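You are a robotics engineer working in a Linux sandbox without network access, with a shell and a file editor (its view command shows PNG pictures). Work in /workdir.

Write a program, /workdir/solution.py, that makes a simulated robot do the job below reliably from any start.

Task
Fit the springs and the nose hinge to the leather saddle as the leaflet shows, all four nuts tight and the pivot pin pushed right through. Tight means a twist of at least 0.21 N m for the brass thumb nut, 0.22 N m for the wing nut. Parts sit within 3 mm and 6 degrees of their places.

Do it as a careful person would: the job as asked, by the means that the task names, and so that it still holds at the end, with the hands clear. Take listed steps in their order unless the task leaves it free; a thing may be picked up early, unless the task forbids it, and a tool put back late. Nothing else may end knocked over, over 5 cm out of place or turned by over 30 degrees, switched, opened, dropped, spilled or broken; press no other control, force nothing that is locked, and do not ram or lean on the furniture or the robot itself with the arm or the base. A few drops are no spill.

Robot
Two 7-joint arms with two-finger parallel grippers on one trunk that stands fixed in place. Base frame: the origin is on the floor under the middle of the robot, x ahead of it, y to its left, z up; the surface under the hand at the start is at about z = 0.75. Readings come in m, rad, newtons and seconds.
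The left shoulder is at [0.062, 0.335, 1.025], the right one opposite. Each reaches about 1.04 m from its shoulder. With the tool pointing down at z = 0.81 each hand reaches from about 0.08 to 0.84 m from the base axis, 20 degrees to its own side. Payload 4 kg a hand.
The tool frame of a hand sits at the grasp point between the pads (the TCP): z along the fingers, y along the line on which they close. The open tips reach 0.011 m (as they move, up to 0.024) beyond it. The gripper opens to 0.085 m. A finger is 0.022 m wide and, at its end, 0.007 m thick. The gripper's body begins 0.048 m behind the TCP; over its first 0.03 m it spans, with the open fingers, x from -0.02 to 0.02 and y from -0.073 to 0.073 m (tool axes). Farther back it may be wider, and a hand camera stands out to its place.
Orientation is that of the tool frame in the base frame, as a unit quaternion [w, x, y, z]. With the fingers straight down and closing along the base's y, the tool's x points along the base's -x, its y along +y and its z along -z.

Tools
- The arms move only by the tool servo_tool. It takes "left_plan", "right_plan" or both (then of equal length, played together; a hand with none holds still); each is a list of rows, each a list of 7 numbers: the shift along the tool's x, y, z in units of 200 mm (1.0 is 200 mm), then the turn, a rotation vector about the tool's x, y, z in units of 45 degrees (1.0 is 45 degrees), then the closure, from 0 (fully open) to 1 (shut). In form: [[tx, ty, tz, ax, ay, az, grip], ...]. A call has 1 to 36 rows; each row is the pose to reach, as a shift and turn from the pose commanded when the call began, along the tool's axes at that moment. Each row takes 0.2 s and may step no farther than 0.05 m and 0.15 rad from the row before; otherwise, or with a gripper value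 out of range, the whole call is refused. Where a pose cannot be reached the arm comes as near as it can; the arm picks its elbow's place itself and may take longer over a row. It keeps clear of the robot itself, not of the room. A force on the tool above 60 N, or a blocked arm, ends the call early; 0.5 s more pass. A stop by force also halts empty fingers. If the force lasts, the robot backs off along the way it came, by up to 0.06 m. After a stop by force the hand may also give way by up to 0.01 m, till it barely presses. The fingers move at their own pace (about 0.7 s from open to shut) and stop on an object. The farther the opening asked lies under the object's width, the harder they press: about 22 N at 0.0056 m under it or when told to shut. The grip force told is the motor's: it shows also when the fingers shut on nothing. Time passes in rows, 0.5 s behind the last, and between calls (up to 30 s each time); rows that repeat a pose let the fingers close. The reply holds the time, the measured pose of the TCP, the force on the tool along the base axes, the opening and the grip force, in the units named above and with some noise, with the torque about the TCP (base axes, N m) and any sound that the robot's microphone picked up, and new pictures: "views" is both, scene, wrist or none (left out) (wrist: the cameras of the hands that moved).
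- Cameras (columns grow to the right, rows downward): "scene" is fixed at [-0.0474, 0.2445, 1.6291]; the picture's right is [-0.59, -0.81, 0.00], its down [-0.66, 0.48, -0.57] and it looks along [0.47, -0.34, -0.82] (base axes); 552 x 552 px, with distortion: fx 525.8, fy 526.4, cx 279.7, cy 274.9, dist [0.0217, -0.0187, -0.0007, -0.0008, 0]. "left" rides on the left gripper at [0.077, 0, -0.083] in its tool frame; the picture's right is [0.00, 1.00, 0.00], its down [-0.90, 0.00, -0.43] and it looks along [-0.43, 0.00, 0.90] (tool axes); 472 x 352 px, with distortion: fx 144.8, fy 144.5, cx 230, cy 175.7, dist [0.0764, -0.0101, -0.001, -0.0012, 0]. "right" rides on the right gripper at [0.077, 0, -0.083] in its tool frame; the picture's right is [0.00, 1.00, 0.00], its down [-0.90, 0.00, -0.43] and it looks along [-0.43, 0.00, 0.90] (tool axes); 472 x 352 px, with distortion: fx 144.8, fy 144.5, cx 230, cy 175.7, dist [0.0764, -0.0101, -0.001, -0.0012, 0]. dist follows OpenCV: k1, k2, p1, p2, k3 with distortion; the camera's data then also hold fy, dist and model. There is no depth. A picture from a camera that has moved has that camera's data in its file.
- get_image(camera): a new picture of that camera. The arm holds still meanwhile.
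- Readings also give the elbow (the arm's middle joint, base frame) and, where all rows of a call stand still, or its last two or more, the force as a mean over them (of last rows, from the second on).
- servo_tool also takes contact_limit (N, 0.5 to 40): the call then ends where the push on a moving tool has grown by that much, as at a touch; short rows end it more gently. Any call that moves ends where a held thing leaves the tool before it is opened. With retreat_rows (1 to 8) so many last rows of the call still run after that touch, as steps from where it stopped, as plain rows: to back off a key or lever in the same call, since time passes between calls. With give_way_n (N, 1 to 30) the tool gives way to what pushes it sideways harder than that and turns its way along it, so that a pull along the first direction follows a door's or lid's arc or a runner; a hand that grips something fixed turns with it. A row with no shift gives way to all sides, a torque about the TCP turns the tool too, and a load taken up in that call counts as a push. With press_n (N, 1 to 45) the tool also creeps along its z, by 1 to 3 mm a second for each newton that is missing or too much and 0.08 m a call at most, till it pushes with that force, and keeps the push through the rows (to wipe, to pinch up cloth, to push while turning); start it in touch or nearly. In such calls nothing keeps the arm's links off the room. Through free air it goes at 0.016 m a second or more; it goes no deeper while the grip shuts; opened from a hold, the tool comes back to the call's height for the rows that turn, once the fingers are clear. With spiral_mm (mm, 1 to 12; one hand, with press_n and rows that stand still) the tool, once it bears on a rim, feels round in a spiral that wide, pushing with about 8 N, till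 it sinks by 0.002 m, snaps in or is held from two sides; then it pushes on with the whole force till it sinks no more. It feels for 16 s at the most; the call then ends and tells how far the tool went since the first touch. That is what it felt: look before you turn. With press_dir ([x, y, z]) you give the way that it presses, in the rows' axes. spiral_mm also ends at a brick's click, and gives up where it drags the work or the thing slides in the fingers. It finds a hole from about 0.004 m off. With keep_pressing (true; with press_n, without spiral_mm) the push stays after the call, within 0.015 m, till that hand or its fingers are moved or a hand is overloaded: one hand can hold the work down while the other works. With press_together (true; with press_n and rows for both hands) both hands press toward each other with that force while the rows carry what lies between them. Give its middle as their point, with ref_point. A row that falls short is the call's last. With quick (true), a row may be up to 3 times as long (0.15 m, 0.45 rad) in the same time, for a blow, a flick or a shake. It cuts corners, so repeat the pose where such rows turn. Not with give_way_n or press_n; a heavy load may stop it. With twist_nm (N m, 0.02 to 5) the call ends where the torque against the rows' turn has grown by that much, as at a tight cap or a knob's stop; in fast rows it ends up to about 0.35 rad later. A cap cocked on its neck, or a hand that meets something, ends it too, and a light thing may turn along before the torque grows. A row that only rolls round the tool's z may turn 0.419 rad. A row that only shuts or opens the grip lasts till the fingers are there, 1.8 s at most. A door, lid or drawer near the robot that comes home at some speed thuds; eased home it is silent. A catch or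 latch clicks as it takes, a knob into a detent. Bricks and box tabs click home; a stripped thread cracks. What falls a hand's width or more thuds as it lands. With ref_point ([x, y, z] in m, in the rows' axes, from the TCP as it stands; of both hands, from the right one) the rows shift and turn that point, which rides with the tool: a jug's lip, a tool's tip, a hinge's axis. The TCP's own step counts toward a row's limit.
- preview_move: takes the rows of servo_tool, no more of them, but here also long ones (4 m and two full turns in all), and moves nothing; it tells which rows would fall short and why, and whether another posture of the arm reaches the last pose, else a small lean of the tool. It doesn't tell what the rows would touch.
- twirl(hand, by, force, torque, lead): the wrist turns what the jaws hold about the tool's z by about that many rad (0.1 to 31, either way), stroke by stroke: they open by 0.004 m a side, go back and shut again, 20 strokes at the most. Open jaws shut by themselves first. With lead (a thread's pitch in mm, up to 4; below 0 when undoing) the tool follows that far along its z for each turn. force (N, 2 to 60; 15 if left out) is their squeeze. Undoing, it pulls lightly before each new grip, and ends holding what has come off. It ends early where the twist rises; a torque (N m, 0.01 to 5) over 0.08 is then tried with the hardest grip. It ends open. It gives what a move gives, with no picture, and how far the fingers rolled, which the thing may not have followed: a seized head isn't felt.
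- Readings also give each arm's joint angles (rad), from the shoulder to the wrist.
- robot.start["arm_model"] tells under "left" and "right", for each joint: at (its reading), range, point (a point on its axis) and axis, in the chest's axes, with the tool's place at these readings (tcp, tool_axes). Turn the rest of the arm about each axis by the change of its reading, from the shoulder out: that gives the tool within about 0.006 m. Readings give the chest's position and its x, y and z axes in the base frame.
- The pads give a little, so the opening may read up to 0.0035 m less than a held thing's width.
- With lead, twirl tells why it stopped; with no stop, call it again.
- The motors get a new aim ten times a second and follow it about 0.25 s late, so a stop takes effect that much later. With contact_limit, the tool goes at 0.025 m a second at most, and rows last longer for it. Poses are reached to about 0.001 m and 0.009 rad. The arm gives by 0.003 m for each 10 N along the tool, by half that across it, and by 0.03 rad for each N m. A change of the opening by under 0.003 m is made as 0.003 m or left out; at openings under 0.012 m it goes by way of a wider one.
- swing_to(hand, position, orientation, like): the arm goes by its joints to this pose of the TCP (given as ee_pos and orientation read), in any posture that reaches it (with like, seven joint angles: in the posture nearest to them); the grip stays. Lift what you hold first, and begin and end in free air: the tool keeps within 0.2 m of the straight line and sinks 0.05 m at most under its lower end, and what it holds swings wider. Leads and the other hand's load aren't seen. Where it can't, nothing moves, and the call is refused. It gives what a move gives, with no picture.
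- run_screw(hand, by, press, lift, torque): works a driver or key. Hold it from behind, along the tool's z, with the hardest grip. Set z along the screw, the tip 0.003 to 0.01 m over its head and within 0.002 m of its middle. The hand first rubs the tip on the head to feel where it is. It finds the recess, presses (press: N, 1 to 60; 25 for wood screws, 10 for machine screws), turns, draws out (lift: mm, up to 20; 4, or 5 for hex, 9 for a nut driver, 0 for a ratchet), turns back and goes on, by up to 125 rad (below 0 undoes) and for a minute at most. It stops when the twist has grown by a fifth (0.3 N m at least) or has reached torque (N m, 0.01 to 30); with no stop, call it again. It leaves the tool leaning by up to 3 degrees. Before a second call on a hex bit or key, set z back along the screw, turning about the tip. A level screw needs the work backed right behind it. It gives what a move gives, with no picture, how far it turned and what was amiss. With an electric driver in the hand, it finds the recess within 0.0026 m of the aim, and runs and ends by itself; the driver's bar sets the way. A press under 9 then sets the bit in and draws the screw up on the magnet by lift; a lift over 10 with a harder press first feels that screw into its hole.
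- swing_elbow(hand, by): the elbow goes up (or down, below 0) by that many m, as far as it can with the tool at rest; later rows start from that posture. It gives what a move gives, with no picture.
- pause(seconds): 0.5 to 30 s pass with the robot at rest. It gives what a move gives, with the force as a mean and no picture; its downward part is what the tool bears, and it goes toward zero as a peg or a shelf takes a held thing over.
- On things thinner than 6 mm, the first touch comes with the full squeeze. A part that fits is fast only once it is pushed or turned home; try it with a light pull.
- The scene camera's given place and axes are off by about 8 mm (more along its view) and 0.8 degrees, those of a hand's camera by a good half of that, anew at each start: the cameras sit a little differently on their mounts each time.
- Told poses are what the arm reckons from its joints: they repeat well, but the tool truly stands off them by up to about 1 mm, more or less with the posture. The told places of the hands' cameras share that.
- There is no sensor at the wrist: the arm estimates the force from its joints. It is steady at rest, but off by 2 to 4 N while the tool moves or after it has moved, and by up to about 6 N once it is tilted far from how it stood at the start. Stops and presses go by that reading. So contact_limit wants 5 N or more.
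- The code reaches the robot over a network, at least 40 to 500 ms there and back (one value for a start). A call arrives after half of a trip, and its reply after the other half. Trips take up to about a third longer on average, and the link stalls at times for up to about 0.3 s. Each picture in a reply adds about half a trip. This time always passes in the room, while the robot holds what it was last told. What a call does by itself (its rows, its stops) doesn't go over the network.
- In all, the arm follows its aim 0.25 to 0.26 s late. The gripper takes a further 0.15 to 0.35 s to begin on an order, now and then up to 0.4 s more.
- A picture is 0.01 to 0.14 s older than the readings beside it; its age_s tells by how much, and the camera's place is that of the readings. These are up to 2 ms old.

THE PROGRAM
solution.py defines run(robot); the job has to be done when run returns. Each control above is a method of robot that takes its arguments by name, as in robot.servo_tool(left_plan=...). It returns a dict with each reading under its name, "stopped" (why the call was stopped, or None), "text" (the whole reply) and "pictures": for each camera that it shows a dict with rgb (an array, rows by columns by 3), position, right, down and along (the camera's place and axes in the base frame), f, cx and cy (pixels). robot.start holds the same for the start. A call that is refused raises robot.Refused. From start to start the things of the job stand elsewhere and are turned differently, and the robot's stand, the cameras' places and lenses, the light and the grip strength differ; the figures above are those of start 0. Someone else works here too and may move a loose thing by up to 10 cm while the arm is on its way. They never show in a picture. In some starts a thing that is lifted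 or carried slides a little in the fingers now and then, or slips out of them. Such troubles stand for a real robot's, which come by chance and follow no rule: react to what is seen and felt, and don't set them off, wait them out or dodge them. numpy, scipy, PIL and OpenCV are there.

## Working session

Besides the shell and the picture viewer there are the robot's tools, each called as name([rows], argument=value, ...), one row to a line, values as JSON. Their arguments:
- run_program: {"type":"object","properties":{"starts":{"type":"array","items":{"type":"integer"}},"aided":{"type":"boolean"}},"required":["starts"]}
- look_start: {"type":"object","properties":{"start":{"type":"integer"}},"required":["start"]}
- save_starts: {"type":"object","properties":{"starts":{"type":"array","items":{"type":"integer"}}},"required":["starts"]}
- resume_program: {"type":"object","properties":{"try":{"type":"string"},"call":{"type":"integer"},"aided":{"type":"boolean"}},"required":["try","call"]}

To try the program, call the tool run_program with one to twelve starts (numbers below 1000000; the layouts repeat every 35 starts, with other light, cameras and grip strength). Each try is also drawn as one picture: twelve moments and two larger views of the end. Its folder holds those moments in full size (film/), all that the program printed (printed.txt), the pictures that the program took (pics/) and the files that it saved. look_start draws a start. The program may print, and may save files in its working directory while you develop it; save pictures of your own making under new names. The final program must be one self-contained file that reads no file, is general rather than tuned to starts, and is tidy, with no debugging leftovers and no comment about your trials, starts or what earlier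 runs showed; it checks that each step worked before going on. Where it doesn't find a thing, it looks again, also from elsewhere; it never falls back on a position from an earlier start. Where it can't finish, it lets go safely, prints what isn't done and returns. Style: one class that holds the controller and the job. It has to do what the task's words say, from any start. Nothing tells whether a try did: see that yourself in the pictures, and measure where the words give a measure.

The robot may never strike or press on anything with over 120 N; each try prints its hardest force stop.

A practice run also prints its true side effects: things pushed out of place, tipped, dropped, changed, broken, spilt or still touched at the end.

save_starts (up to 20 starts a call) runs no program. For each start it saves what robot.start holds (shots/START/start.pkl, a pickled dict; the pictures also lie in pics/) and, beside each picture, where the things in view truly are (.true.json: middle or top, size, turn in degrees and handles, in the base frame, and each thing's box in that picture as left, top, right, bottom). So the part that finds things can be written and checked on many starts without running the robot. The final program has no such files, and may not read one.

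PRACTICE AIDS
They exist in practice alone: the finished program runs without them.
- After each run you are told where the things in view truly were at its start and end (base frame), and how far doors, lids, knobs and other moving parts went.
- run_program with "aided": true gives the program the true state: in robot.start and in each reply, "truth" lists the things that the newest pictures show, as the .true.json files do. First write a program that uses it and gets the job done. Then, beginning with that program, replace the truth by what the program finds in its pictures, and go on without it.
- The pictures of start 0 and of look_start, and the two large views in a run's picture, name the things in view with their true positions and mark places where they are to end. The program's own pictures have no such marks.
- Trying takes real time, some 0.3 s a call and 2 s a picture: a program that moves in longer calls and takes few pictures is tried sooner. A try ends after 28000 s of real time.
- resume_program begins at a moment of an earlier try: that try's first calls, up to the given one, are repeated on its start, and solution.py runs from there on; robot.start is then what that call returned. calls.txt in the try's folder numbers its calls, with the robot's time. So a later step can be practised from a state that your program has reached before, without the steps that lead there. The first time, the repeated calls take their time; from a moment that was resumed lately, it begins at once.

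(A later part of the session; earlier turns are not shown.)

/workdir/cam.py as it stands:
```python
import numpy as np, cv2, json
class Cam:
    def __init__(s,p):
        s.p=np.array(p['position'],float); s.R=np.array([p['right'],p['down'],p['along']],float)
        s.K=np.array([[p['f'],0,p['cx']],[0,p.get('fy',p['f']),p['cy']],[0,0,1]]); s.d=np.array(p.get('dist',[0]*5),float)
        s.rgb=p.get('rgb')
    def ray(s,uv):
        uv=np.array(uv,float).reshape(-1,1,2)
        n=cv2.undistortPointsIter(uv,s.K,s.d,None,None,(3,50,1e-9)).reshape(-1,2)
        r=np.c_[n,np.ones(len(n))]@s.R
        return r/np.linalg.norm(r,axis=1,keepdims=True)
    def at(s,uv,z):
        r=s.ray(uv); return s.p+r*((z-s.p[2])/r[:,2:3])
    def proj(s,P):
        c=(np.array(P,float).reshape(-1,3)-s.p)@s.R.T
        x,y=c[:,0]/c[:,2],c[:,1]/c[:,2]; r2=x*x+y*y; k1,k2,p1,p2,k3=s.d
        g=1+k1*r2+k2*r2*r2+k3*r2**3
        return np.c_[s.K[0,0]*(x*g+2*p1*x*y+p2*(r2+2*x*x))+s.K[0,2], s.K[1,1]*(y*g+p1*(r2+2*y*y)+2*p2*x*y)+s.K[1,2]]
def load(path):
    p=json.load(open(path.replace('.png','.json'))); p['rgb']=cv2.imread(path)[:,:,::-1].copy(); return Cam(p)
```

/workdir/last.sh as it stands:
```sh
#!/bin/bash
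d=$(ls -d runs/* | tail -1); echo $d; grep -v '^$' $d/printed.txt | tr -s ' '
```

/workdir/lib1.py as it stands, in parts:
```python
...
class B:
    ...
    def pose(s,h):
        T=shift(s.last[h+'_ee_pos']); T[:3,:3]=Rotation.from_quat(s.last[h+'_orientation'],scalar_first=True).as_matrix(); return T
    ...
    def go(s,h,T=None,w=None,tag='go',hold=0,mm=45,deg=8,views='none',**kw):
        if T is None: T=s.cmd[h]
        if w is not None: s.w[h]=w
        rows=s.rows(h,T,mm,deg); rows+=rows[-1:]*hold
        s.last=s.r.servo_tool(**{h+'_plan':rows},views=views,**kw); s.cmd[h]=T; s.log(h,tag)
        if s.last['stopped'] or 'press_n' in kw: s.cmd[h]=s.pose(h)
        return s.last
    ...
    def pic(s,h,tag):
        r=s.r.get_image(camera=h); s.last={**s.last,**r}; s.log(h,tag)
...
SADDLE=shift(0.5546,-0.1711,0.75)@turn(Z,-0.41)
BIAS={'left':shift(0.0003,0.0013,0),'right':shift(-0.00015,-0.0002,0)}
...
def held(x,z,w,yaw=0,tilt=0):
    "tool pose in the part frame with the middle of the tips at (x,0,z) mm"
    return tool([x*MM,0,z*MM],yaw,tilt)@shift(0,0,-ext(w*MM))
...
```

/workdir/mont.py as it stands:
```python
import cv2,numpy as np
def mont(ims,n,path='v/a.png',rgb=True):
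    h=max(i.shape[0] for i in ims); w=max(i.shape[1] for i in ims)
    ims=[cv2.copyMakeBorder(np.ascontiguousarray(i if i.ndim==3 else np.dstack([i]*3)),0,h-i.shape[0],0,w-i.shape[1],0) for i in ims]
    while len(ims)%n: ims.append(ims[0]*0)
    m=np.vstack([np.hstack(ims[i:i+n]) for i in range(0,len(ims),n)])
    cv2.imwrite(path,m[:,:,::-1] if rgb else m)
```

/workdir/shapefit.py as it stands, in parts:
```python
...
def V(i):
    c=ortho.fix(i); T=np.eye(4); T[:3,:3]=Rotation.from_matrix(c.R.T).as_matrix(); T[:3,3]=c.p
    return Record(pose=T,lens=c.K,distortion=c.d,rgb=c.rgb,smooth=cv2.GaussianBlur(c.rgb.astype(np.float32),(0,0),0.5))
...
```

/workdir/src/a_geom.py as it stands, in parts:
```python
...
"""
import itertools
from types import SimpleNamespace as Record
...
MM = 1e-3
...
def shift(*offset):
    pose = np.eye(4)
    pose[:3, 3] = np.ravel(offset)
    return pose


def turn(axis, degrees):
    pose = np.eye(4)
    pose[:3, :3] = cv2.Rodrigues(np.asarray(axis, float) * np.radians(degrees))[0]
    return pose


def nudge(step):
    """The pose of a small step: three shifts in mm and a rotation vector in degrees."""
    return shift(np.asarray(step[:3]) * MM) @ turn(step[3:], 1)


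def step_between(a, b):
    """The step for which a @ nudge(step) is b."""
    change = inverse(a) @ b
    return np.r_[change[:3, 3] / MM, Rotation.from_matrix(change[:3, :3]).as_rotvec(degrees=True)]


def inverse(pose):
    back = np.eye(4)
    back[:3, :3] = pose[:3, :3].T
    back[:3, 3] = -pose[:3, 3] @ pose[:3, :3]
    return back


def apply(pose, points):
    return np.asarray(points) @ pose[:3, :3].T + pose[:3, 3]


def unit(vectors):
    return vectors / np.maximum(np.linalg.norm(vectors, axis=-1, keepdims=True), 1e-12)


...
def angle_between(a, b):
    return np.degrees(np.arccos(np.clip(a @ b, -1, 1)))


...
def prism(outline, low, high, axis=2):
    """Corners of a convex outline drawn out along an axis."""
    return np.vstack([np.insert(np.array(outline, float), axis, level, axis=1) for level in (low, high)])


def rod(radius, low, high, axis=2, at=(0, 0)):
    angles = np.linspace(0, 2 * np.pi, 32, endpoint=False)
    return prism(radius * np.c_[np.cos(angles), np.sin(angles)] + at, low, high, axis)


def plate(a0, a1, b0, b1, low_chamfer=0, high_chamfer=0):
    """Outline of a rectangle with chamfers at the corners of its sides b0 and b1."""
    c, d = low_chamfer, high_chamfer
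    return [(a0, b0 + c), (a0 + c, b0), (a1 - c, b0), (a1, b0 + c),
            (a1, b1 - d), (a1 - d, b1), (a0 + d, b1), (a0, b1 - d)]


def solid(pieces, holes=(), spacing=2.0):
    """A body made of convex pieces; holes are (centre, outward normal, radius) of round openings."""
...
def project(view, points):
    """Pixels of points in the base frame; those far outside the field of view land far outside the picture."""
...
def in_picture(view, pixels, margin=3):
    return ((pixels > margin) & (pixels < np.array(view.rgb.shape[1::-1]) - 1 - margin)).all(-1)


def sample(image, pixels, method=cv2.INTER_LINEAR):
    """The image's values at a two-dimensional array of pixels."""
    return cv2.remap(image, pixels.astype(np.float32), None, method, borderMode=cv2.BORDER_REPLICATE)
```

```bash
cd /workdir; ./last.sh
```

```text
runs/023_start0
4 0.0281 0.0281 22.0 0.04 [-34.0]
8 0.0281 0.0281 21.5 0.17 [-34.0]
12 0.0281 0.0277 21.5 0.13 [-34.0]
16 0.0281 0.0274 21.9 0.0 [-34.0]
20 0.0281 0.0274 21.8 0.19 [-34.0]
24 0.0281 0.0277 22.1 0.23 [-35.0]
28 0.0281 0.0277 21.4 0.17 [-35.0]
32 0.0281 0.0281 21.7 0.15 [-36.0]
997.1 ['fingers rolled: 0.297', 'strokes: 2', 'stopped: the twist at the wrist rose to the torque asked for'] 0.0 [-36.0]
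1011.1 ['fingers rolled: 0.017', 'strokes: 2', 'stopped: the twist at the wrist rose to the torque asked for'] 0.1 [-37.0]
1020.8 ['fingers rolled: 1.501', 'strokes: 2'] 0.1 [-38.0]
```

```bash
cd /workdir; cat src/a_geom.py lib1.py > solution.py; cat >> solution.py <<'P'
def run(robot):
    b=B(robot); h='right'; b.w[h]=0.036; b.quiet=True
    N=lambda z,yaw: BIAS[h]@SADDLE@shift(0,-.075,z*MM)@held(0,4,26,yaw)
    def nut(): return [t['yaw'] for t in b.last['truth'] if 'thumb' in t['name'] and t['centre'][2]>.8]
    def stroke(a,deg=8,start=0):
        b.go(h,N(136.1,start),hold=1); b.go(h,w=0); w=b.last['right_grip_width']; b.go(h,N(136.1,start-a),deg=deg,hold=2); r=b.last; b.go(h,w=.036,hold=2,views='wrist')
        print(a,deg,w,r['right_grip_width'],round(r['right_moment'][2]-b.last['right_moment'][2],2),nut())
    for a in (-30,-30,-20): stroke(a)
    for k in range(16): stroke(5)
    for deg in (4,8,23,23,23,23,8,4): stroke(130,deg,65)
    print('\n'*2500)
P
```

```text
(no output)
```

resume_program(try="022_start0", call=364, aided=true)

```text
start 0: the program ran to its end; ended at 1145 s after 108 calls; force stops 0; side effects: none; picture: runs/024_start0/film.png
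truly, at the start (base frame, m): coil spring middle [0.655, 0.037, 0.769], turned -90.0 degrees; spring cup middle [0.761, 0.066, 0.757], turned -172.0 degrees; thick leather washer middle [0.44, 0.12, 0.77], turned -90.0 degrees; coil spring middle [0.565, 0.114, 0.794], turned 123.0 degrees; spring cup middle [0.299, 0.14, 0.757], turned 141.0 degrees; thick leather washer middle [0.44, 0.055, 0.77], turned -90.0 degrees; spring cross bar middle [0.473, -0.56, 0.783], turned -11.0 degrees; thick leather washer middle [0.375, 0.12, 0.77], turned -90.0 degrees; hinge spacer middle [0.511, 0.128, 0.765], turned 155.0 degrees; thick leather washer middle [0.375, 0.055, 0.77], turned -90.0 degrees; hinge spacer middle [0.726, 0.149, 0.755], turned 16.0 degrees; nose hinge middle [0.493, -0.477, 0.782], turned -86.0 degrees; pivot block middle [0.622, -0.35, 0.787], turned -1.0 degrees; pivot pin middle [0.623, -0.413, 0.78], turned -86.0 degrees; brass thumb nut middle [0.575, 0.197, 0.767], turned -90.0 degrees; brass thumb nut middle [0.507, 0.197, 0.767], turned -90.0 degrees
truly, at the end (base frame, m): coil spring middle [0.556, -0.095, 0.833], turned 22.0 degrees; spring cup middle [0.555, -0.096, 0.868], turned -172.0 degrees; coil spring middle [0.554, -0.247, 0.833], turned 123.0 degrees; spring cup middle [0.554, -0.246, 0.868], turned 140.0 degrees; thick leather washer middle [0.476, -0.17, 0.799], turned -91.0 degrees; spring cross bar middle [0.555, -0.171, 0.897], turned -90.0 degrees; nose hinge middle [0.421, -0.171, 0.827], turned -91.0 degrees; pivot block middle [0.367, -0.169, 0.844], turned 89.0 degrees; pivot pin middle [0.366, -0.175, 0.828], turned -91.0 degrees; brass thumb nut middle [0.575, 0.197, 0.767], turned -90.0 degrees; brass thumb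 nut middle [0.554, -0.246, 0.894], turned -33.0 degrees; wing nut middle [0.381, -0.407, 0.768], turned -74.0 degrees; wing nut middle [0.476, -0.17, 0.828], turned -128.0 degrees; leather saddle middle [0.482, -0.17, 0.824], turned -90.0 degrees; rib board middle [0.53, -0.47, 0.765], turned -84.0 degrees; leaflet middle [0.853, -0.21, 0.883], turned -90.0 degrees
```

```bash
cd /workdir; ./last.sh
```

```text
runs/024_start0
-30 8 0.0281 0.0274 -0.15 [-17.0]
-30 8 0.0274 0.0274 -0.07 [13.0]
-20 8 0.0274 0.0274 -0.03 [33.0]
5 8 0.0281 0.0281 -0.13 [28.0]
5 8 0.0281 0.0281 0.16 [23.0]
5 8 0.0277 0.0277 0.08 [18.0]
5 8 0.0277 0.0277 -0.1 [14.0]
5 8 0.0274 0.0274 0.08 [9.0]
5 8 0.0277 0.0274 0.05 [8.0]
5 8 0.0277 0.0274 0.05 [8.0]
5 8 0.0277 0.0274 0.16 [8.0]
5 8 0.0277 0.0274 0.07 [8.0]
5 8 0.0277 0.0274 0.12 [8.0]
5 8 0.0277 0.0274 0.07 [8.0]
5 8 0.0277 0.0274 0.09 [8.0]
5 8 0.0277 0.0274 0.08 [8.0]
5 8 0.0277 0.0274 -0.01 [8.0]
5 8 0.0277 0.0274 0.01 [8.0]
5 8 0.0277 0.0274 -0.03 [8.0]
130 4 0.0281 0.0277 -0.02 [-26.0]
130 8 0.0281 0.0277 -0.05 [-28.0]
130 23 0.0281 0.0277 -0.02 [-29.0]
130 23 0.0281 0.0277 -0.15 [-29.0]
130 23 0.0281 0.0277 0.0 [-30.0]
130 23 0.0281 0.0281 -0.04 [-31.0]
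130 8 0.0281 0.0281 0.18 [-32.0]
130 4 0.0277 0.0281 0.15 [-33.0]
```

```bash
cd /workdir
cat src/a_geom.py lib1.py > solution.py; cat >> solution.py <<'P'
import time
def run(robot):
    b=B(robot); h='right'; b.w[h]=0.036; b.quiet=True
    N=lambda z,yaw: BIAS[h]@SADDLE@shift(0,-.075,z*MM)@held(0,4,26,yaw)
    t=time.time(); c=robot.start['clock']
    for w,n in ((0,36),(.036,18)):
        b.go(h,N(136.1,70),hold=1); b.go(h,w=w); M=[]; W=[]; E=[]
        for k in range(n):
            b.go(h,N(136.1,70-3.75*(k+1))); M.append(b.last['right_moment'][2]); W.append(b.last['right_grip_width']*1e3); E.append(step_between(b.cmd[h],b.pose(h))[5])
        for A in (M,W,E): A=np.reshape(A,(-1,6)); print(A if len(A)>5 and A.max()<1 else '',A.mean(0),A.std(0).mean())
        b.go(h,w=.036); print('real',time.time()-t,'sim',b.last['clock']-c); t=time.time(); c=b.last['clock']
    for k in range(3): b.pic(h,'p')
    print('real',time.time()-t,'sim',b.last['clock']-c)
    print('\n'*2500)
P
```

```text
(no output)
```

resume_program(try="022_start0", call=364, aided=true)

```text
start 0: the program ran to its end; ended at 994 s after 63 calls; force stops 0; side effects: none; picture: runs/025_start0/film.png
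truly, at the start (base frame, m): coil spring middle [0.655, 0.037, 0.769], turned -90.0 degrees; spring cup middle [0.761, 0.066, 0.757], turned -172.0 degrees; thick leather washer middle [0.44, 0.12, 0.77], turned -90.0 degrees; coil spring middle [0.565, 0.114, 0.794], turned 123.0 degrees; spring cup middle [0.299, 0.14, 0.757], turned 141.0 degrees; thick leather washer middle [0.44, 0.055, 0.77], turned -90.0 degrees; spring cross bar middle [0.473, -0.56, 0.783], turned -11.0 degrees; thick leather washer middle [0.375, 0.12, 0.77], turned -90.0 degrees; hinge spacer middle [0.511, 0.128, 0.765], turned 155.0 degrees; thick leather washer middle [0.375, 0.055, 0.77], turned -90.0 degrees; hinge spacer middle [0.726, 0.149, 0.755], turned 16.0 degrees; nose hinge middle [0.493, -0.477, 0.782], turned -86.0 degrees; pivot block middle [0.622, -0.35, 0.787], turned -1.0 degrees; pivot pin middle [0.623, -0.413, 0.78], turned -86.0 degrees; brass thumb nut middle [0.575, 0.197, 0.767], turned -90.0 degrees; brass thumb nut middle [0.507, 0.197, 0.767], turned -90.0 degrees
truly, at the end (base frame, m): coil spring middle [0.555, -0.095, 0.833], turned 22.0 degrees; spring cup middle [0.555, -0.096, 0.868], turned -172.0 degrees; thick leather washer middle [0.555, -0.095, 0.878], turned -90.0 degrees; coil spring middle [0.554, -0.246, 0.833], turned 123.0 degrees; spring cup middle [0.555, -0.246, 0.868], turned 140.0 degrees; spring cross bar middle [0.555, -0.171, 0.897], turned -90.0 degrees; thick leather washer middle [0.554, -0.246, 0.878], turned -90.0 degrees; nose hinge middle [0.421, -0.171, 0.827], turned -91.0 degrees; pivot block middle [0.367, -0.169, 0.844], turned 89.0 degrees; pivot pin middle [0.366, -0.175, 0.828], turned -91.0 degrees; brass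 thumb nut middle [0.575, 0.197, 0.767], turned -90.0 degrees; brass thumb nut middle [0.554, -0.246, 0.894], turned -39.0 degrees; wing nut middle [0.381, -0.407, 0.768], turned -74.0 degrees; wing nut middle [0.476, -0.17, 0.828], turned -128.0 degrees; leather saddle middle [0.482, -0.17, 0.824], turned -90.0 degrees; rib board middle [0.53, -0.47, 0.765], turned -84.0 degrees
```

```bash
cd /workdir; ./last.sh
```

```text
runs/025_start0
[[ 0.09 0.22 0.05 -0.12 0.08 0.16]
 [ 0.08 0.14 0.18 0.08 0.12 0.07]
 [ 0.11 0.11 0.02 0.22 0.2 0.06]
 [ 0.08 0.08 0.23 0.15 0.16 0.14]
 [ 0.3 0.29 0.32 0.23 0.33 0.22]
 [ 0. -0.08 0.12 0.24 0.33 0.13]] [0.11 0.13 0.15 0.13 0.2 0.13] 0.0979905022858949
 [27.73 27.67 27.73 27.78 27.85 27.85] 0.26591248411674157
[[-0.24 -0.33 -0.07 -0.08 -0.24 -0.09]
 [ 0.27 -0.03 -0.63 -0.32 -0.15 -0.12]
 [-0.01 0.07 -0.21 -0.05 -0.35 -0.43]
 [-0.28 -0.25 0.13 -0.17 -0.22 -0.02]
 [-0.51 -0.62 -0.23 -0.13 -0.26 -0.2 ]
 [ 0.01 0. -0.16 -0.17 -0.32 -0.16]] [-0.13 -0.19 -0.19 -0.15 -0.26 -0.17] 0.1658327141399331
real 201.51726007461548 sim 44.10000000000002
 [-0.04 -0.08 0.01 -0.03 0.06 -0.03] 0.04849429834633992
 [36.1 36.1 36.1 36.1 36.1 36.1] 0.0
 [-0.09 0.17 0.04 -0.05 0.26 0.26] 0.09021348607116116
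real 16.778655290603638 sim 25.899999999999977
real 1.5627093315124512 sim 0.0
```

```bash
cd /workdir
sed -n 1,30p ba0.py | cut -c1-220; python3 - <<'P'
import pickle,numpy as np
s=pickle.load(open('shots/0/start.pkl','rb')); print(s.keys()); m=s['arm_model']['left']; print(m)
P=[]
for i in range(35):
    s=pickle.load(open(f'shots/{i}/start.pkl','rb')); P.append(s['left_ee_pos']+s['right_ee_pos']+s['chest position']+s['left_orientation'])
P=np.array(P); print(P.min(0),P.max(0))
P
```

```text
import pickle
from cam import *
from mont import *
from scipy.spatial.transform import Rotation as Rot
from scipy.optimize import least_squares
from scipy.cluster.hierarchy import fclusterdata
np.set_printoptions(suppress=True,linewidth=200,precision=2)
S=pickle.load(open('runs/005_start0/shots.pkl','rb'))
ids=[i for i,s in enumerate(S) if s['tag']=='saddle']
obs=[]
    c=Cam(S[i]); im=c.rgb.astype(np.float32)
    y=cv2.GaussianBlur(im[...,1]*1.3-im[...,2],(0,0),0.6)
    th=cv2.morphologyEx(y,cv2.MORPH_TOPHAT,np.ones((15,15),np.uint8))
    n,lab,st,ce=cv2.connectedComponentsWithStats(((th>50)&(im[...,0]>im[...,1])).astype(np.uint8))
    for j in range(1,n):
        x0,y0,w,h,a=st[j]
        if a<2 or a>120 or x0<3 or y0<3 or x0+w>469: continue
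        P=c.at(ce[j],0.787)[0]
        if not(0.32<P[0]<0.66 and -0.30<P[1]<-0.03): continue
        sl=np.s_[y0-2:y0+h+2,x0-2:x0+w+2]; t=y[sl]; bg=np.median(np.r_[t[0],t[-1],t[:,0],t[:,-1]]); ww=np.clip((t-bg)/(t.max()-bg)-0.3,0,0.4)
        vv,uu=np.mgrid[sl]; uv=np.array([(uu*ww).sum(),(vv*ww).sum()])/ww.sum()
        obs.append((k,uv,P))
lab=fclusterdata(np.array([o[2] for o in obs]),0.010,'distance',method='single')
keep=[l for l in set(lab) if 4<=(lab==l).sum()==len(set(o[0] for o,m in zip(obs,lab) if m==l))]
X0=np.array([np.mean([o[2] for o,m in zip(obs,lab) if m==l],0) for l in keep])
O=[(o[0],keep.index(m),o[1]) for o,m in zip(obs,lab) if m in keep]
print(len(X0),len(O),len(obs))
def fix(s,cal,d=np.zeros(6)):
    c=Cam(s); e=cal[s['hand']]; c.p=c.p+c.R.T@e[:3]*1e-3+d[:3]*1e-3; c.R=Rot.from_rotvec(np.radians(e[3:6]+d[3:])).as_matrix()@c.R
dict_keys(['stopped', 'text', 'clock', 'left_ee_pos', 'left_orientation', 'left_contact_force', 'left_moment', 'left_grip_width', 'left_gripper_force', 'left_joint angles', 'left_elbow', 'right_ee_pos', 'right_orientation', 'right_contact_force', 'right_moment', 'right_grip_width', 'right_gripper_force', 'right_joint angles', 'right_elbow', 'chest position', 'chest axes', 'pictures', 'arm_model'])
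{'at': [0.38956, 0.62151, -0.28397, 0.90234, 0.16424, 1.63572, 2.53003], 'range': [[-3.05433, 3.05433], [-2.19911, 2.19911], [-3.05433, 3.05433], [0.03491, 2.53073], [-3.05433, 3.05433], [-2.04204, 2.04204], [-3.05433, 3.05433]], 'point': [[0.06, 0.33, -0.1284], [0.062, 0.335, 0.0], [0.1778, 0.2943, 0.171], [0.2875, 0.2427, 0.3431], [0.454, 0.1181, 0.3577], [0.5405, 0.0573, 0.3646], [0.5404, 0.0571, 0.1972]], 'axis': [[0.0, 0.0, -1.0], [0.3798, 0.925, 0.0], [0.5387, -0.2212, 0.813], [0.5754, 0.8014, -0.1632], [0.8169, -0.5732, 0.0652], [0.5744, 0.8186, -0.0001], [0.0003, -0.0003, -1.0]], 'slides': [False, False, False, False, False, False, False], 'tcp': [0.5405, 0.057, 0.0551], 'tool_axes': [[-1.0, 0.0003, -0.0003], [0.0003, 1.0, -0.0003], [0.0003, -0.0003, -1.0]]}
[ 4.1590e-01  5.6700e-02  1.0052e+00  4.0380e-01 -4.5710e-01  1.0105e+00
 -2.0000e-04 -3.0000e-04  1.0245e+00 -1.0000e-03 -2.0000e-03  1.0000e+00
 -1.0000e-03] [ 5.4040e-01  3.2580e-01  1.1130e+00  5.5040e-01 -8.7100e-02  1.1111e+00
  2.0000e-04  3.0000e-04  1.0250e+00  1.0000e-03  1.0000e-03  1.0000e+00
  1.0000e-03]
```

```bash
cd /workdir; cat > riv.py <<'P'
from shapefit import *
from scipy.cluster.hierarchy import fclusterdata
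Ts=pickle.load(open('Ts.pkl','rb')); P=[]; ims=[]
for i in list(range(10))+[26,27,28,29]:
    v=V(i); k=2
    gx,gy=np.meshgrid(np.arange(-235,90,1/k),np.arange(-145,145,1/k)); W=apply(Ts,np.dstack([gx,gy,gx*0+46.35])*MM); px=project(v,W)
    im=sample(v.rgb,px,cv2.INTER_CUBIC).astype(np.float32); ok=in_picture(v,px)&(px[...,1]<192); ims.append(np.where(ok[...,None],im,np.nan))
    y=im[...,1]*1.3-im[...,2]; r=cv2.GaussianBlur(y,(0,0),1.3*k)-cv2.GaussianBlur(y,(0,0),2.2*k)
    m=(r==cv2.dilate(r,np.ones((15,15))))&(r>12)&ok&(im[...,0]>im[...,1])
    P+=list(zip(gx[m],gy[m]))
P=np.array(P); lab=fclusterdata(P,1.5,'distance'); R=np.array([np.r_[P[lab==l].mean(0),(lab==l).sum(),P[lab==l].std(0)] for l in set(lab) if (lab==l).sum()>=3])
print(R[np.argsort(np.arctan2(R[:,1],R[:,0]+40))].round(1).tolist())
im=np.nan_to_num(np.nanmedian(ims,0)).astype(np.uint8); mont([im],1)
P
python3 riv.py
```

```text
[[-208.5, -6.1, 6.0, 0.0, 0.2], [-207.8, -19.9, 7.0, 0.2, 0.2], [-197.0, -31.1, 8.0, 0.0, 0.2], [-173.1, -36.4, 8.0, 0.2, 0.2], [-144.0, -42.4, 10.0, 0.2, 0.2], [-111.8, -51.0, 10.0, 0.2, 0.2], [-82.7, -68.4, 7.0, 0.2, 0.2], [-58.1, -96.5, 6.0, 0.2, 0.0], [-31.2, -116.8, 6.0, 0.2, 0.2], [0.5, -123.2, 5.0, 0.0, 0.2], [28.1, -116.5, 5.0, 0.2, 0.0], [49.5, -96.6, 4.0, 0.0, 0.2], [62.4, -67.4, 5.0, 0.2, 0.2], [66.4, -29.8, 7.0, 0.2, 0.2], [67.0, 10.0, 8.0, 0.0, 0.0], [65.5, 49.6, 8.0, 0.0, 0.2], [57.0, 83.0, 8.0, 0.0, 0.2], [39.6, 108.1, 8.0, 0.2, 0.2], [14.9, 121.6, 9.0, 0.3, 0.2], [-16.0, 122.0, 10.0, 0.0, 0.2], [-45.3, 108.5, 11.0, 0.2, 0.1], [-69.9, 81.0, 14.0, 0.2, 0.1], [-96.7, 58.5, 11.0, 0.2, 0.1], [-128.3, 46.3, 11.0, 0.2, 0.2], [-159.0, 39.0, 9.0, 0.0, 0.2], [-186.7, 34.6, 9.0, 0.2, 0.2], [-204.1, 26.3, 9.0, 0.2, 0.2], [-208.1, 11.9, 7.0, 0.2, 0.2], [-209.0, 2.0, 5.0, 0.0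, 0.0]]
```

View /workdir/v/a.png

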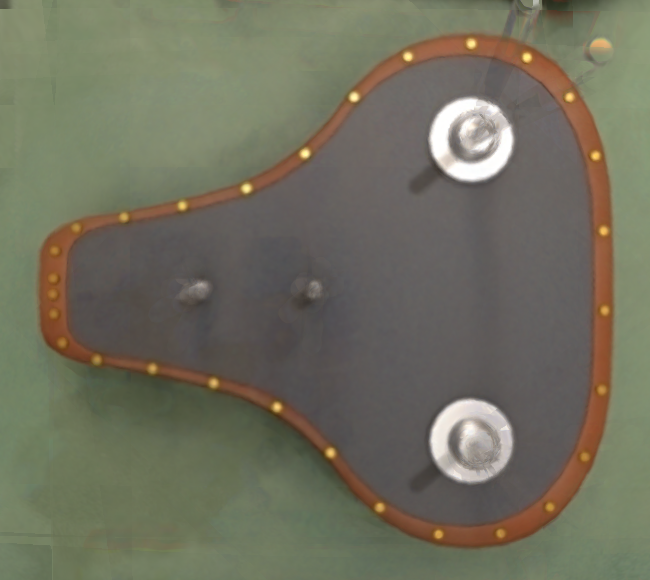

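```bash
cd /workdir; cat > src/b_parts.py <<'P'
# ---------------------------------------------------------------- the kit

def patch(low, high, first=0, last=0):
    """Points (mm, across and up) at which a pad can bear on a part."""
    across, up = np.meshgrid(np.linspace(first, last, 1 + int(last - first) // 3), np.linspace(low, high, 12))
    return np.c_[across.ravel(), np.zeros(across.size), up.ravel()] * MM


def grip(width, bearing, floor, spins=range(0, 360, 15)):
    """A way to hold a part: spins are turns about its upright, floor is how low the pads may reach on it."""
    return Record(width=width * MM, bearing=bearing, floor=floor * MM, spins=spins)


def kind(name, colour, pieces, holes, grips, period=0, reversible=False, rests=()):
    """A sort of part, drawn as it is fitted, with its origin underneath.

    It looks the same after a turn by period about its upright (0: after any turn).
    Rests are the attitudes other than upright in which it can lie.
    """
    body = solid(pieces, holes)
    corners = np.vstack(body.pieces)
    return Record(name=name, colour=colour, body=body, grips=grips, period=period, reversible=reversible,
                  rests=[np.eye(4), *rests], corners=corners, middle=(corners.min(0) + corners.max(0)) / 2,
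                  radius=np.linalg.norm(corners - (corners.min(0) + corners.max(0)) / 2, axis=1).max())


def bore(radius, height, x=0):
    return [((x, 0, 0), -Z, radius), ((x, 0, height), Z, radius)]


ON_SIDE, ON_EDGE, ON_HEAD = turn(Y, 90), turn(X, 90), turn(Y, 180)
WING = np.array([(6, 1.7), (12, 2.8), (19, 11.3), (19, 17.6), (16.7, 21), (11.3, 20.5), (6, 9.5)])
EAR = plate(-66.3, -40.9, 0, 28, 0, 3)

WASHER = kind('leather washer', 'leather', [rod(14, 0, 6)], bore(4.7, 6),
              [grip(28.1, patch(0, 6), 0.8)], reversible=True)
SPACER = kind('spacer', 'steel', [rod(8.2, 0, 11)], bore(4.7, 11),
              [grip(16.5, patch(1, 11), 1)], reversible=True, rests=[ON_SIDE])
HINGE = kind('nose hinge', 'iron',
             [prism(plate(-70.2, 73.4, -18.7, 18.7, 4, 4), 0, 4), prism(EAR, 14.6, 18.6, 1), prism(EAR, -18.6, -14.6, 1),
              prism(plate(-70.2, -66.6, -14, 14), 1, 7), prism(plate(-41.2, -38, -14, 14), 1, 7)],
             bore(4.7, 4) + bore(4.7, 4, 55.6)
             + [((-53.6, side * y, 16.4), side * way * Y, 4.6) for side in (1, -1) for y, way in ((18.6, 1), (14.6, -1))],
             [grip(38, patch(0, 4, x - 9, x + 9), 0, (0, 180)) for x in (10, 35)], period=360,
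             rests=[ON_EDGE, turn(X, -90), turn(Y, 168)])
WING_NUT = kind('wing nut', 'steel', [rod(8.3, 0, 10.2), prism(WING, -1.8, 1.8, 0), prism(WING * [-1, 1], -1.8, 1.8, 0)],
                bore(4, 10.2), [grip(16.5, patch(2, 10), 2, (90, 270))], period=180, rests=[ON_SIDE])
BLOCK = kind('pivot block', 'red',
             [prism(plate(-11.85, 11.85, 0, 23.8, 3.8, 3.8), -13.1, 13.1, 0),
              prism(plate(-11.85, 11.85, 21, 53.8, 0, 4), -3.7, 3.7, 0)],
             [((side * x, 0, z), side * X, 4.6) for side in (1, -1) for x, z in ((13.1, 12), (3.7, 43))],
             [grip(23.9, patch(31, 50, -3, 3), 27, (0, 180)), grip(8, patch(31, 50, -9, 9), 27, (90, 270))],
             period=180, rests=[ON_SIDE, ON_EDGE, turn(Y, 107)])
PIN = kind('pivot pin', 'iron', [np.vstack([rod(3.9, 3, 49), rod(2.7, 0, 3)]), rod(8.3, 48, 67)], [],
           [grip(16.7, patch(49.5, 67), 49.5)], rests=[ON_SIDE])
SPRING = kind('spring', 'steel', [rod(18.3, 0, 68)], [],
              [grip(37.6, patch(42, 62), 25)], reversible=True, rests=[ON_SIDE])
CUP = kind('spring cup', 'iron', [rod(20.5, 7, 14), rod(11.5, 0, 8)], bore(4.7, 14),
           [grip(41.2, patch(7, 14), 2)], rests=[ON_HEAD])
BAR = kind('cross bar', 'iron',
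           [prism(plate(-93.8, 93.8, -13.8, 13.8, 4, 4), 0, 5), prism(plate(-13.8, 13.8, 1, 31.5, 0, 3), -3.9, 3.9, 0)],
           bore(4.8, 5, -75) + bore(4.8, 5, 75) + [((side * 3.9, 0, 20.5), side * X, 4.4) for side in (1, -1)],
           [grip(8, patch(10, 28, -9, 9), 7, (90, 270))], period=180, rests=[ON_EDGE, turn(Y, 163)])
THUMB_NUT = kind('thumb nut', 'brass', [rod(13.7, 5, 15), rod(8.5, 0, 6)], bore(4, 15),
                 [grip(27.7, patch(5, 15), 3)], rests=[ON_HEAD, ON_SIDE])

# The saddle's origin is on the table under the middle between its long studs; x runs from the nose to the rear.
PLATE_TOP = 46 * MM
RIVETS = np.insert(np.array([
    (-207.9, -20.0), (-197.0, -31.2), (-173.2, -36.6), (-144.1, -42.5), (-111.9, -51.1), (-82.8, -68.5),
    (-58.1, -96.5), (-31.2, -116.8), (0.5, -123.2), (28.2, -116.4), (49.5, -96.6), (62.5, -67.4), (66.5, -29.8),
    (67.1, 10.0), (65.5, 49.7), (57.1, 83.1), (39.7, 108.1), (15.0, 121.5), (-16.1, 121.9), (-45.4, 108.5),
    (-70.0, 81.1), (-96.8, 58.4), (-128.3, 46.3), (-159.0, 39.1), (-186.8, 34.6), (-204.0, 26.2)]), 2, 46.35, 1) * MM
NOSE_STUDS, NOSE_STUD_TOP = [(-78, 0), (-133.7, 0)], 77.2
LONG_STUDS, LONG_STUD_TOP = [(0, -75), (0, 75)], 147
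CLEVIS_X = -187.8
PITCH = 1.25 * MM


def seat(part_kind, place, height, mouth, attitude=np.eye(4), twist=0):
    """Where a part belongs on the saddle; it goes in along its own downward direction over the length mouth."""
    return Record(kind=part_kind, pose=shift(np.r_[place, height] * MM) @ attitude, length=mouth * MM, twist=twist)


def leaflet_steps():
    def on_nose(part_kind, height, **extra):
        return [seat(part_kind, stud, height, NOSE_STUD_TOP - height, **extra) for stud in NOSE_STUDS]

    def on_rear(part_kind, height, **extra):
        return [seat(part_kind, stud, height, LONG_STUD_TOP - height, **extra) for stud in LONG_STUDS]

    return [on_nose(WASHER, 46.5), on_nose(SPACER, 52.5), on_nose(HINGE, 63.5)[1:], on_nose(WING_NUT, 67.7, twist=0.22),
            [seat(BLOCK, (CLEVIS_X, 0), 67.5, 24, turn(Z, 90))], [seat(PIN, (CLEVIS_X, 29.3), 80, 48, turn(X, 90))],
            on_rear(SPRING, 49.3), on_rear(CUP, 111), on_rear(WASHER, 125),
            [seat(BAR, (0, 0), 131, LONG_STUD_TOP - 131, turn(Z, 90))], on_rear(THUMB_NUT, 136.1, twist=0.21)]


P
cat > src/d_arm.py <<'P'
# ---------------------------------------------------------------- arms and hands

SIDES = {'left': 1, 'right': -1}
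FULL_OPENING = 0.085
PAD_HALF_WIDTH, PAD_LENGTH = 0.011, 0.036


def tool_pose(position, yaw, tilt=0):
    """Fingers down, the camera toward yaw; a positive tilt lowers the camera's side."""
    return shift(position) @ turn(Z, yaw) @ turn(Y, tilt) @ turn(X, 180)


def raised(pose, height):
    return shift(0, 0, height) @ pose


def tip_reach(opening):
    """How far the fingertips, which swing on links, stand beyond the TCP."""
    return np.sqrt(0.055 ** 2 - (opening / 2 - 0.006) ** 2) - 0.0306


@functools.cache
def hand_shape(narrow, wide):
    """The room that a hand and its wrist take while the opening (whole mm) goes from narrow to wide."""
    def finger(opening):
        y, z = opening / 2, tip_reach(opening * MM) / MM
        return [prism([(y, z), (y + 7.5, z), (y + 14, z - 37), (y, z - 37)], -11, 11, 0),
                prism([(y, z - 30), (y + 13, z - 28), (y + 31, z - 47), (y + 31, z - 58), (y, z - 52)], -14, 14, 0),
                prism([(y + 1, z - 39), (y + 14, z - 39), (y + 31, z - 51), (60 + y / 5, -60 - y * 0.7), (38, -90), (7, -80)],
                      -20, 20, 0)]

    links = [np.vstack(pair) for pair in zip(finger(narrow), finger(wide))]
    camera = apply(shift(77, 0, -83) @ turn(Y, -25), prism(plate(-15, 15, -18, 18), -32, 1))
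    pieces = [link * [1, side, 1] for link in links for side in (1, -1)] + [
        prism(plate(-34, 34, -42, 42, 8, 8), -100, -62), camera, rod(47, -355, -100)[::2],
        prism(plate(0, 80, -47, 47), -185, -135)]
    hulls = [ConvexHull(np.unique(piece, axis=0) * MM) for piece in pieces]
    corners = [hull.points[hull.vertices] for hull in hulls]
    return Record(pieces=corners, corners=np.vstack(corners),
                  planes=[np.unique(hull.equations.round(6), axis=0) for hull in hulls])


def hand_at(narrow, wide=None):
    return hand_shape(round(narrow / MM), round((wide or narrow) / MM))


def gap_to(shape, pose, points, enough=0.03):
    """The least distance, up to enough, from points to a shape of convex pieces at a pose."""
    local = apply(inverse(pose), points)
    corners = np.vstack(shape.pieces)
    local = local[((local > corners.min(0) - enough) & (local < corners.max(0) + enough)).all(1)]
    for piece, faces in zip(shape.pieces, shape.planes):
        near = local[((local > piece.min(0) - enough) & (local < piece.max(0) + enough)).all(1)]
        if len(near):
            enough = min(enough, (near @ faces[:, :3].T + faces[:, 3]).max(1).min())
    return enough


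def arm_figures(start, side):
    """An arm as two links between a ball shoulder and a ball wrist, each of which turns about z, y and z."""
    model = start['arm_model'][side]
    points = np.array(model['point'])
    shoulder = np.r_[points[0, :2], points[1, 2]]
    return Record(side=side, shoulder=shoulder + start['chest position'],
                  upper=np.linalg.norm(points[3] - shoulder), lower=np.linalg.norm(points[5] - points[3]),
                  hand=np.linalg.norm(model['tcp'] - points[5]), limits=np.degrees(model['range'])[:, 1],
                  signs=np.array([-SIDES[side], 1, SIDES[side], 1, SIDES[side], 1, SIDES[side]]))


def ball_angles(turns, branch):
    """The z-y-z angles of rotation matrices; branch gives the sign of the middle one."""
    return np.degrees(np.c_[np.arctan2(branch * turns[:, 1, 2], branch * turns[:, 0, 2]),
                            branch * np.arccos(np.clip(turns[:, 2, 2], -1, 1)),
                            np.arctan2(branch * turns[:, 2, 1], -branch * turns[:, 2, 0])])


def posture(arm, pose, roll_room=0):
    """Easy joint angles for a tool pose, leaving the last joint roll_room to turn on; None if out of reach."""
    span = pose[:3, 3] - arm.hand * pose[:3, 2] - arm.shoulder
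    length = np.linalg.norm(span)
    if not 0.27 < length < arm.upper + arm.lower - 0.012:
        return None
    along = span / length
    up = unit(Z - along * along[2])
    swivel = np.tile(np.arange(-20, 71, 15), 2)
    branch = np.repeat([1, -1], len(swivel) // 2)
    foot = (arm.upper ** 2 - arm.lower ** 2 + length ** 2) / (2 * length)
    outward = (np.outer(np.cos(np.radians(swivel)), up)
               - np.outer(np.sin(np.radians(swivel)), SIDES[arm.side] * np.cross(along, up)))
    elbow = along * foot + outward * np.sqrt(arm.upper ** 2 - foot ** 2)
    upper, lower = unit(elbow), unit(span - elbow)
    hinge = unit(np.cross(upper, lower))
    at_shoulder = np.stack([np.cross(hinge, upper), hinge, upper], 2)
    at_wrist = np.stack([np.cross(hinge, lower), hinge, lower], 1) @ pose[:3, :3] * [-1, -1, 1]
    joints = np.c_[ball_angles(at_shoulder, np.where(at_shoulder[:, 2, 0] < 0, 1, -1)),
                   np.full(len(swivel), angle_between(upper[0], lower[0])), ball_angles(at_wrist, branch)]
    allowed = (np.abs(joints) < arm.limits - 7).all(1) & (joints[:, 6] + roll_room < arm.limits[6] - 7)
    strain = (np.abs(swivel - 10) + 2 * np.maximum(0, 25 - np.abs(joints[:, 5]))
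              + np.maximum(0, np.abs(joints[:, 4]) - 60))
    return joints[np.where(allowed, strain, np.inf).argmin()] if allowed.any() else None


def tool_at(arm, joints):
    """The tool pose for joint angles."""
    pose = shift(arm.shoulder)
    for axis, angle, link in zip((Z, Y, Z, Y, Z, Y, Z), joints, (0, 0, arm.upper, arm.lower, 0, 0, arm.hand)):
        pose = pose @ turn(axis, angle) @ shift(0, 0, link)
    return pose @ turn(Z, 180)


def line(a, b, count):
    """Evenly spaced poses after a, up to b."""
    step = step_between(a, b)
    return [a @ nudge(step * (i + 1) / count) for i in range(count)]


P
sed -i 's/^import itertools/import functools\nimport itertools/' src/a_geom.py
cat > dev.py <<'P'
import pickle,glob,sys,time,os
for f in sorted(glob.glob('/workdir/src/*.py')): exec(compile(open(f).read(),f,'exec'))
from mont import mont
np.set_printoptions(suppress=True,linewidth=200,precision=2)
def rawview(p):
    T=shift(p['position']); T[:3,:3]=Rotation.from_matrix(np.c_[p['right'],p['down'],p['along']]).as_matrix()
    return Record(pose=T,lens=np.array([[p['f'],0,p['cx']],[0,p['fy'],p['cy']],[0,0,1]]),distortion=np.array(p['dist'],float),rgb=p['rgb'])
def tcp(r,h):
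    T=shift(r[h+'_ee_pos']); T[:3,:3]=Rotation.from_quat(r[h+'_orientation'],scalar_first=True).as_matrix(); return T
def start(i): return pickle.load(open(f'/workdir/shots/{i}/start.pkl','rb'))
P
python3 - <<'P'
from dev import *
ims=[]
for i in (0,3):
  s=start(i)
  for h in SIDES:
    a=arm_figures(s,h); q=np.degrees(s[h+'_joint angles'])*a.signs; print(q,posture(a,tcp(s,h)),step_between(tcp(s,h),tool_at(a,q)))
  for c,k in (('scene',2),('left',1.5)):
    v=rawview(s['pictures'][c]); im=cv2.resize((255*(v.rgb/255)**.6).astype(np.uint8),None,fx=k,fy=k,interpolation=cv2.INTER_CUBIC)
    for h in SIDES if c=='scene' else [c]:
        for p in hand_at(.085).pieces[:None if c=='scene' else 7]:
            cv2.polylines(im,[cv2.convexHull((project(v,apply(tcp(s,h),p))*k).astype(np.int32))],True,(255,0,0))
    ims.append(im[:528,:860])
t=time.time(); [posture(a,tcp(s,h)) for _ in range(100)]; print(time.time()-t)
mont(ims,2)
P
```

```text
[-22.29  35.58 -16.27  51.68   9.4   93.68 145.02] [-23.11  35.05 -14.62  52.16   8.35  93.64 145.36] [-3.55 -0.04  1.47  0.07 -0.09  0.03]
[ -42.69   33.52   82.51   86.29  -33.17   88.92 -141.  ] [ -18.41   14.44   31.6    87.87   -7.63   79.85 -166.27] [-15.01   0.31   6.91  -0.05  -0.02  -0.02]
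[ 26.81  19.31 -65.72  85.89  17.59  86.   141.12] [ 10.79  11.23 -39.08  87.34   7.15  83.84 151.61] [-12.95  -0.56   3.79   0.06   0.03  -0.12]
[ -22.98   18.79   59.87   89.21  -16.27   81.47 -141.98] [  -8.6    12.19   37.1    90.52   -7.43   79.79 -150.8 ] [-11.41   1.22   3.92  -0.06   0.07   0.02]
0.0012667179107666016
```

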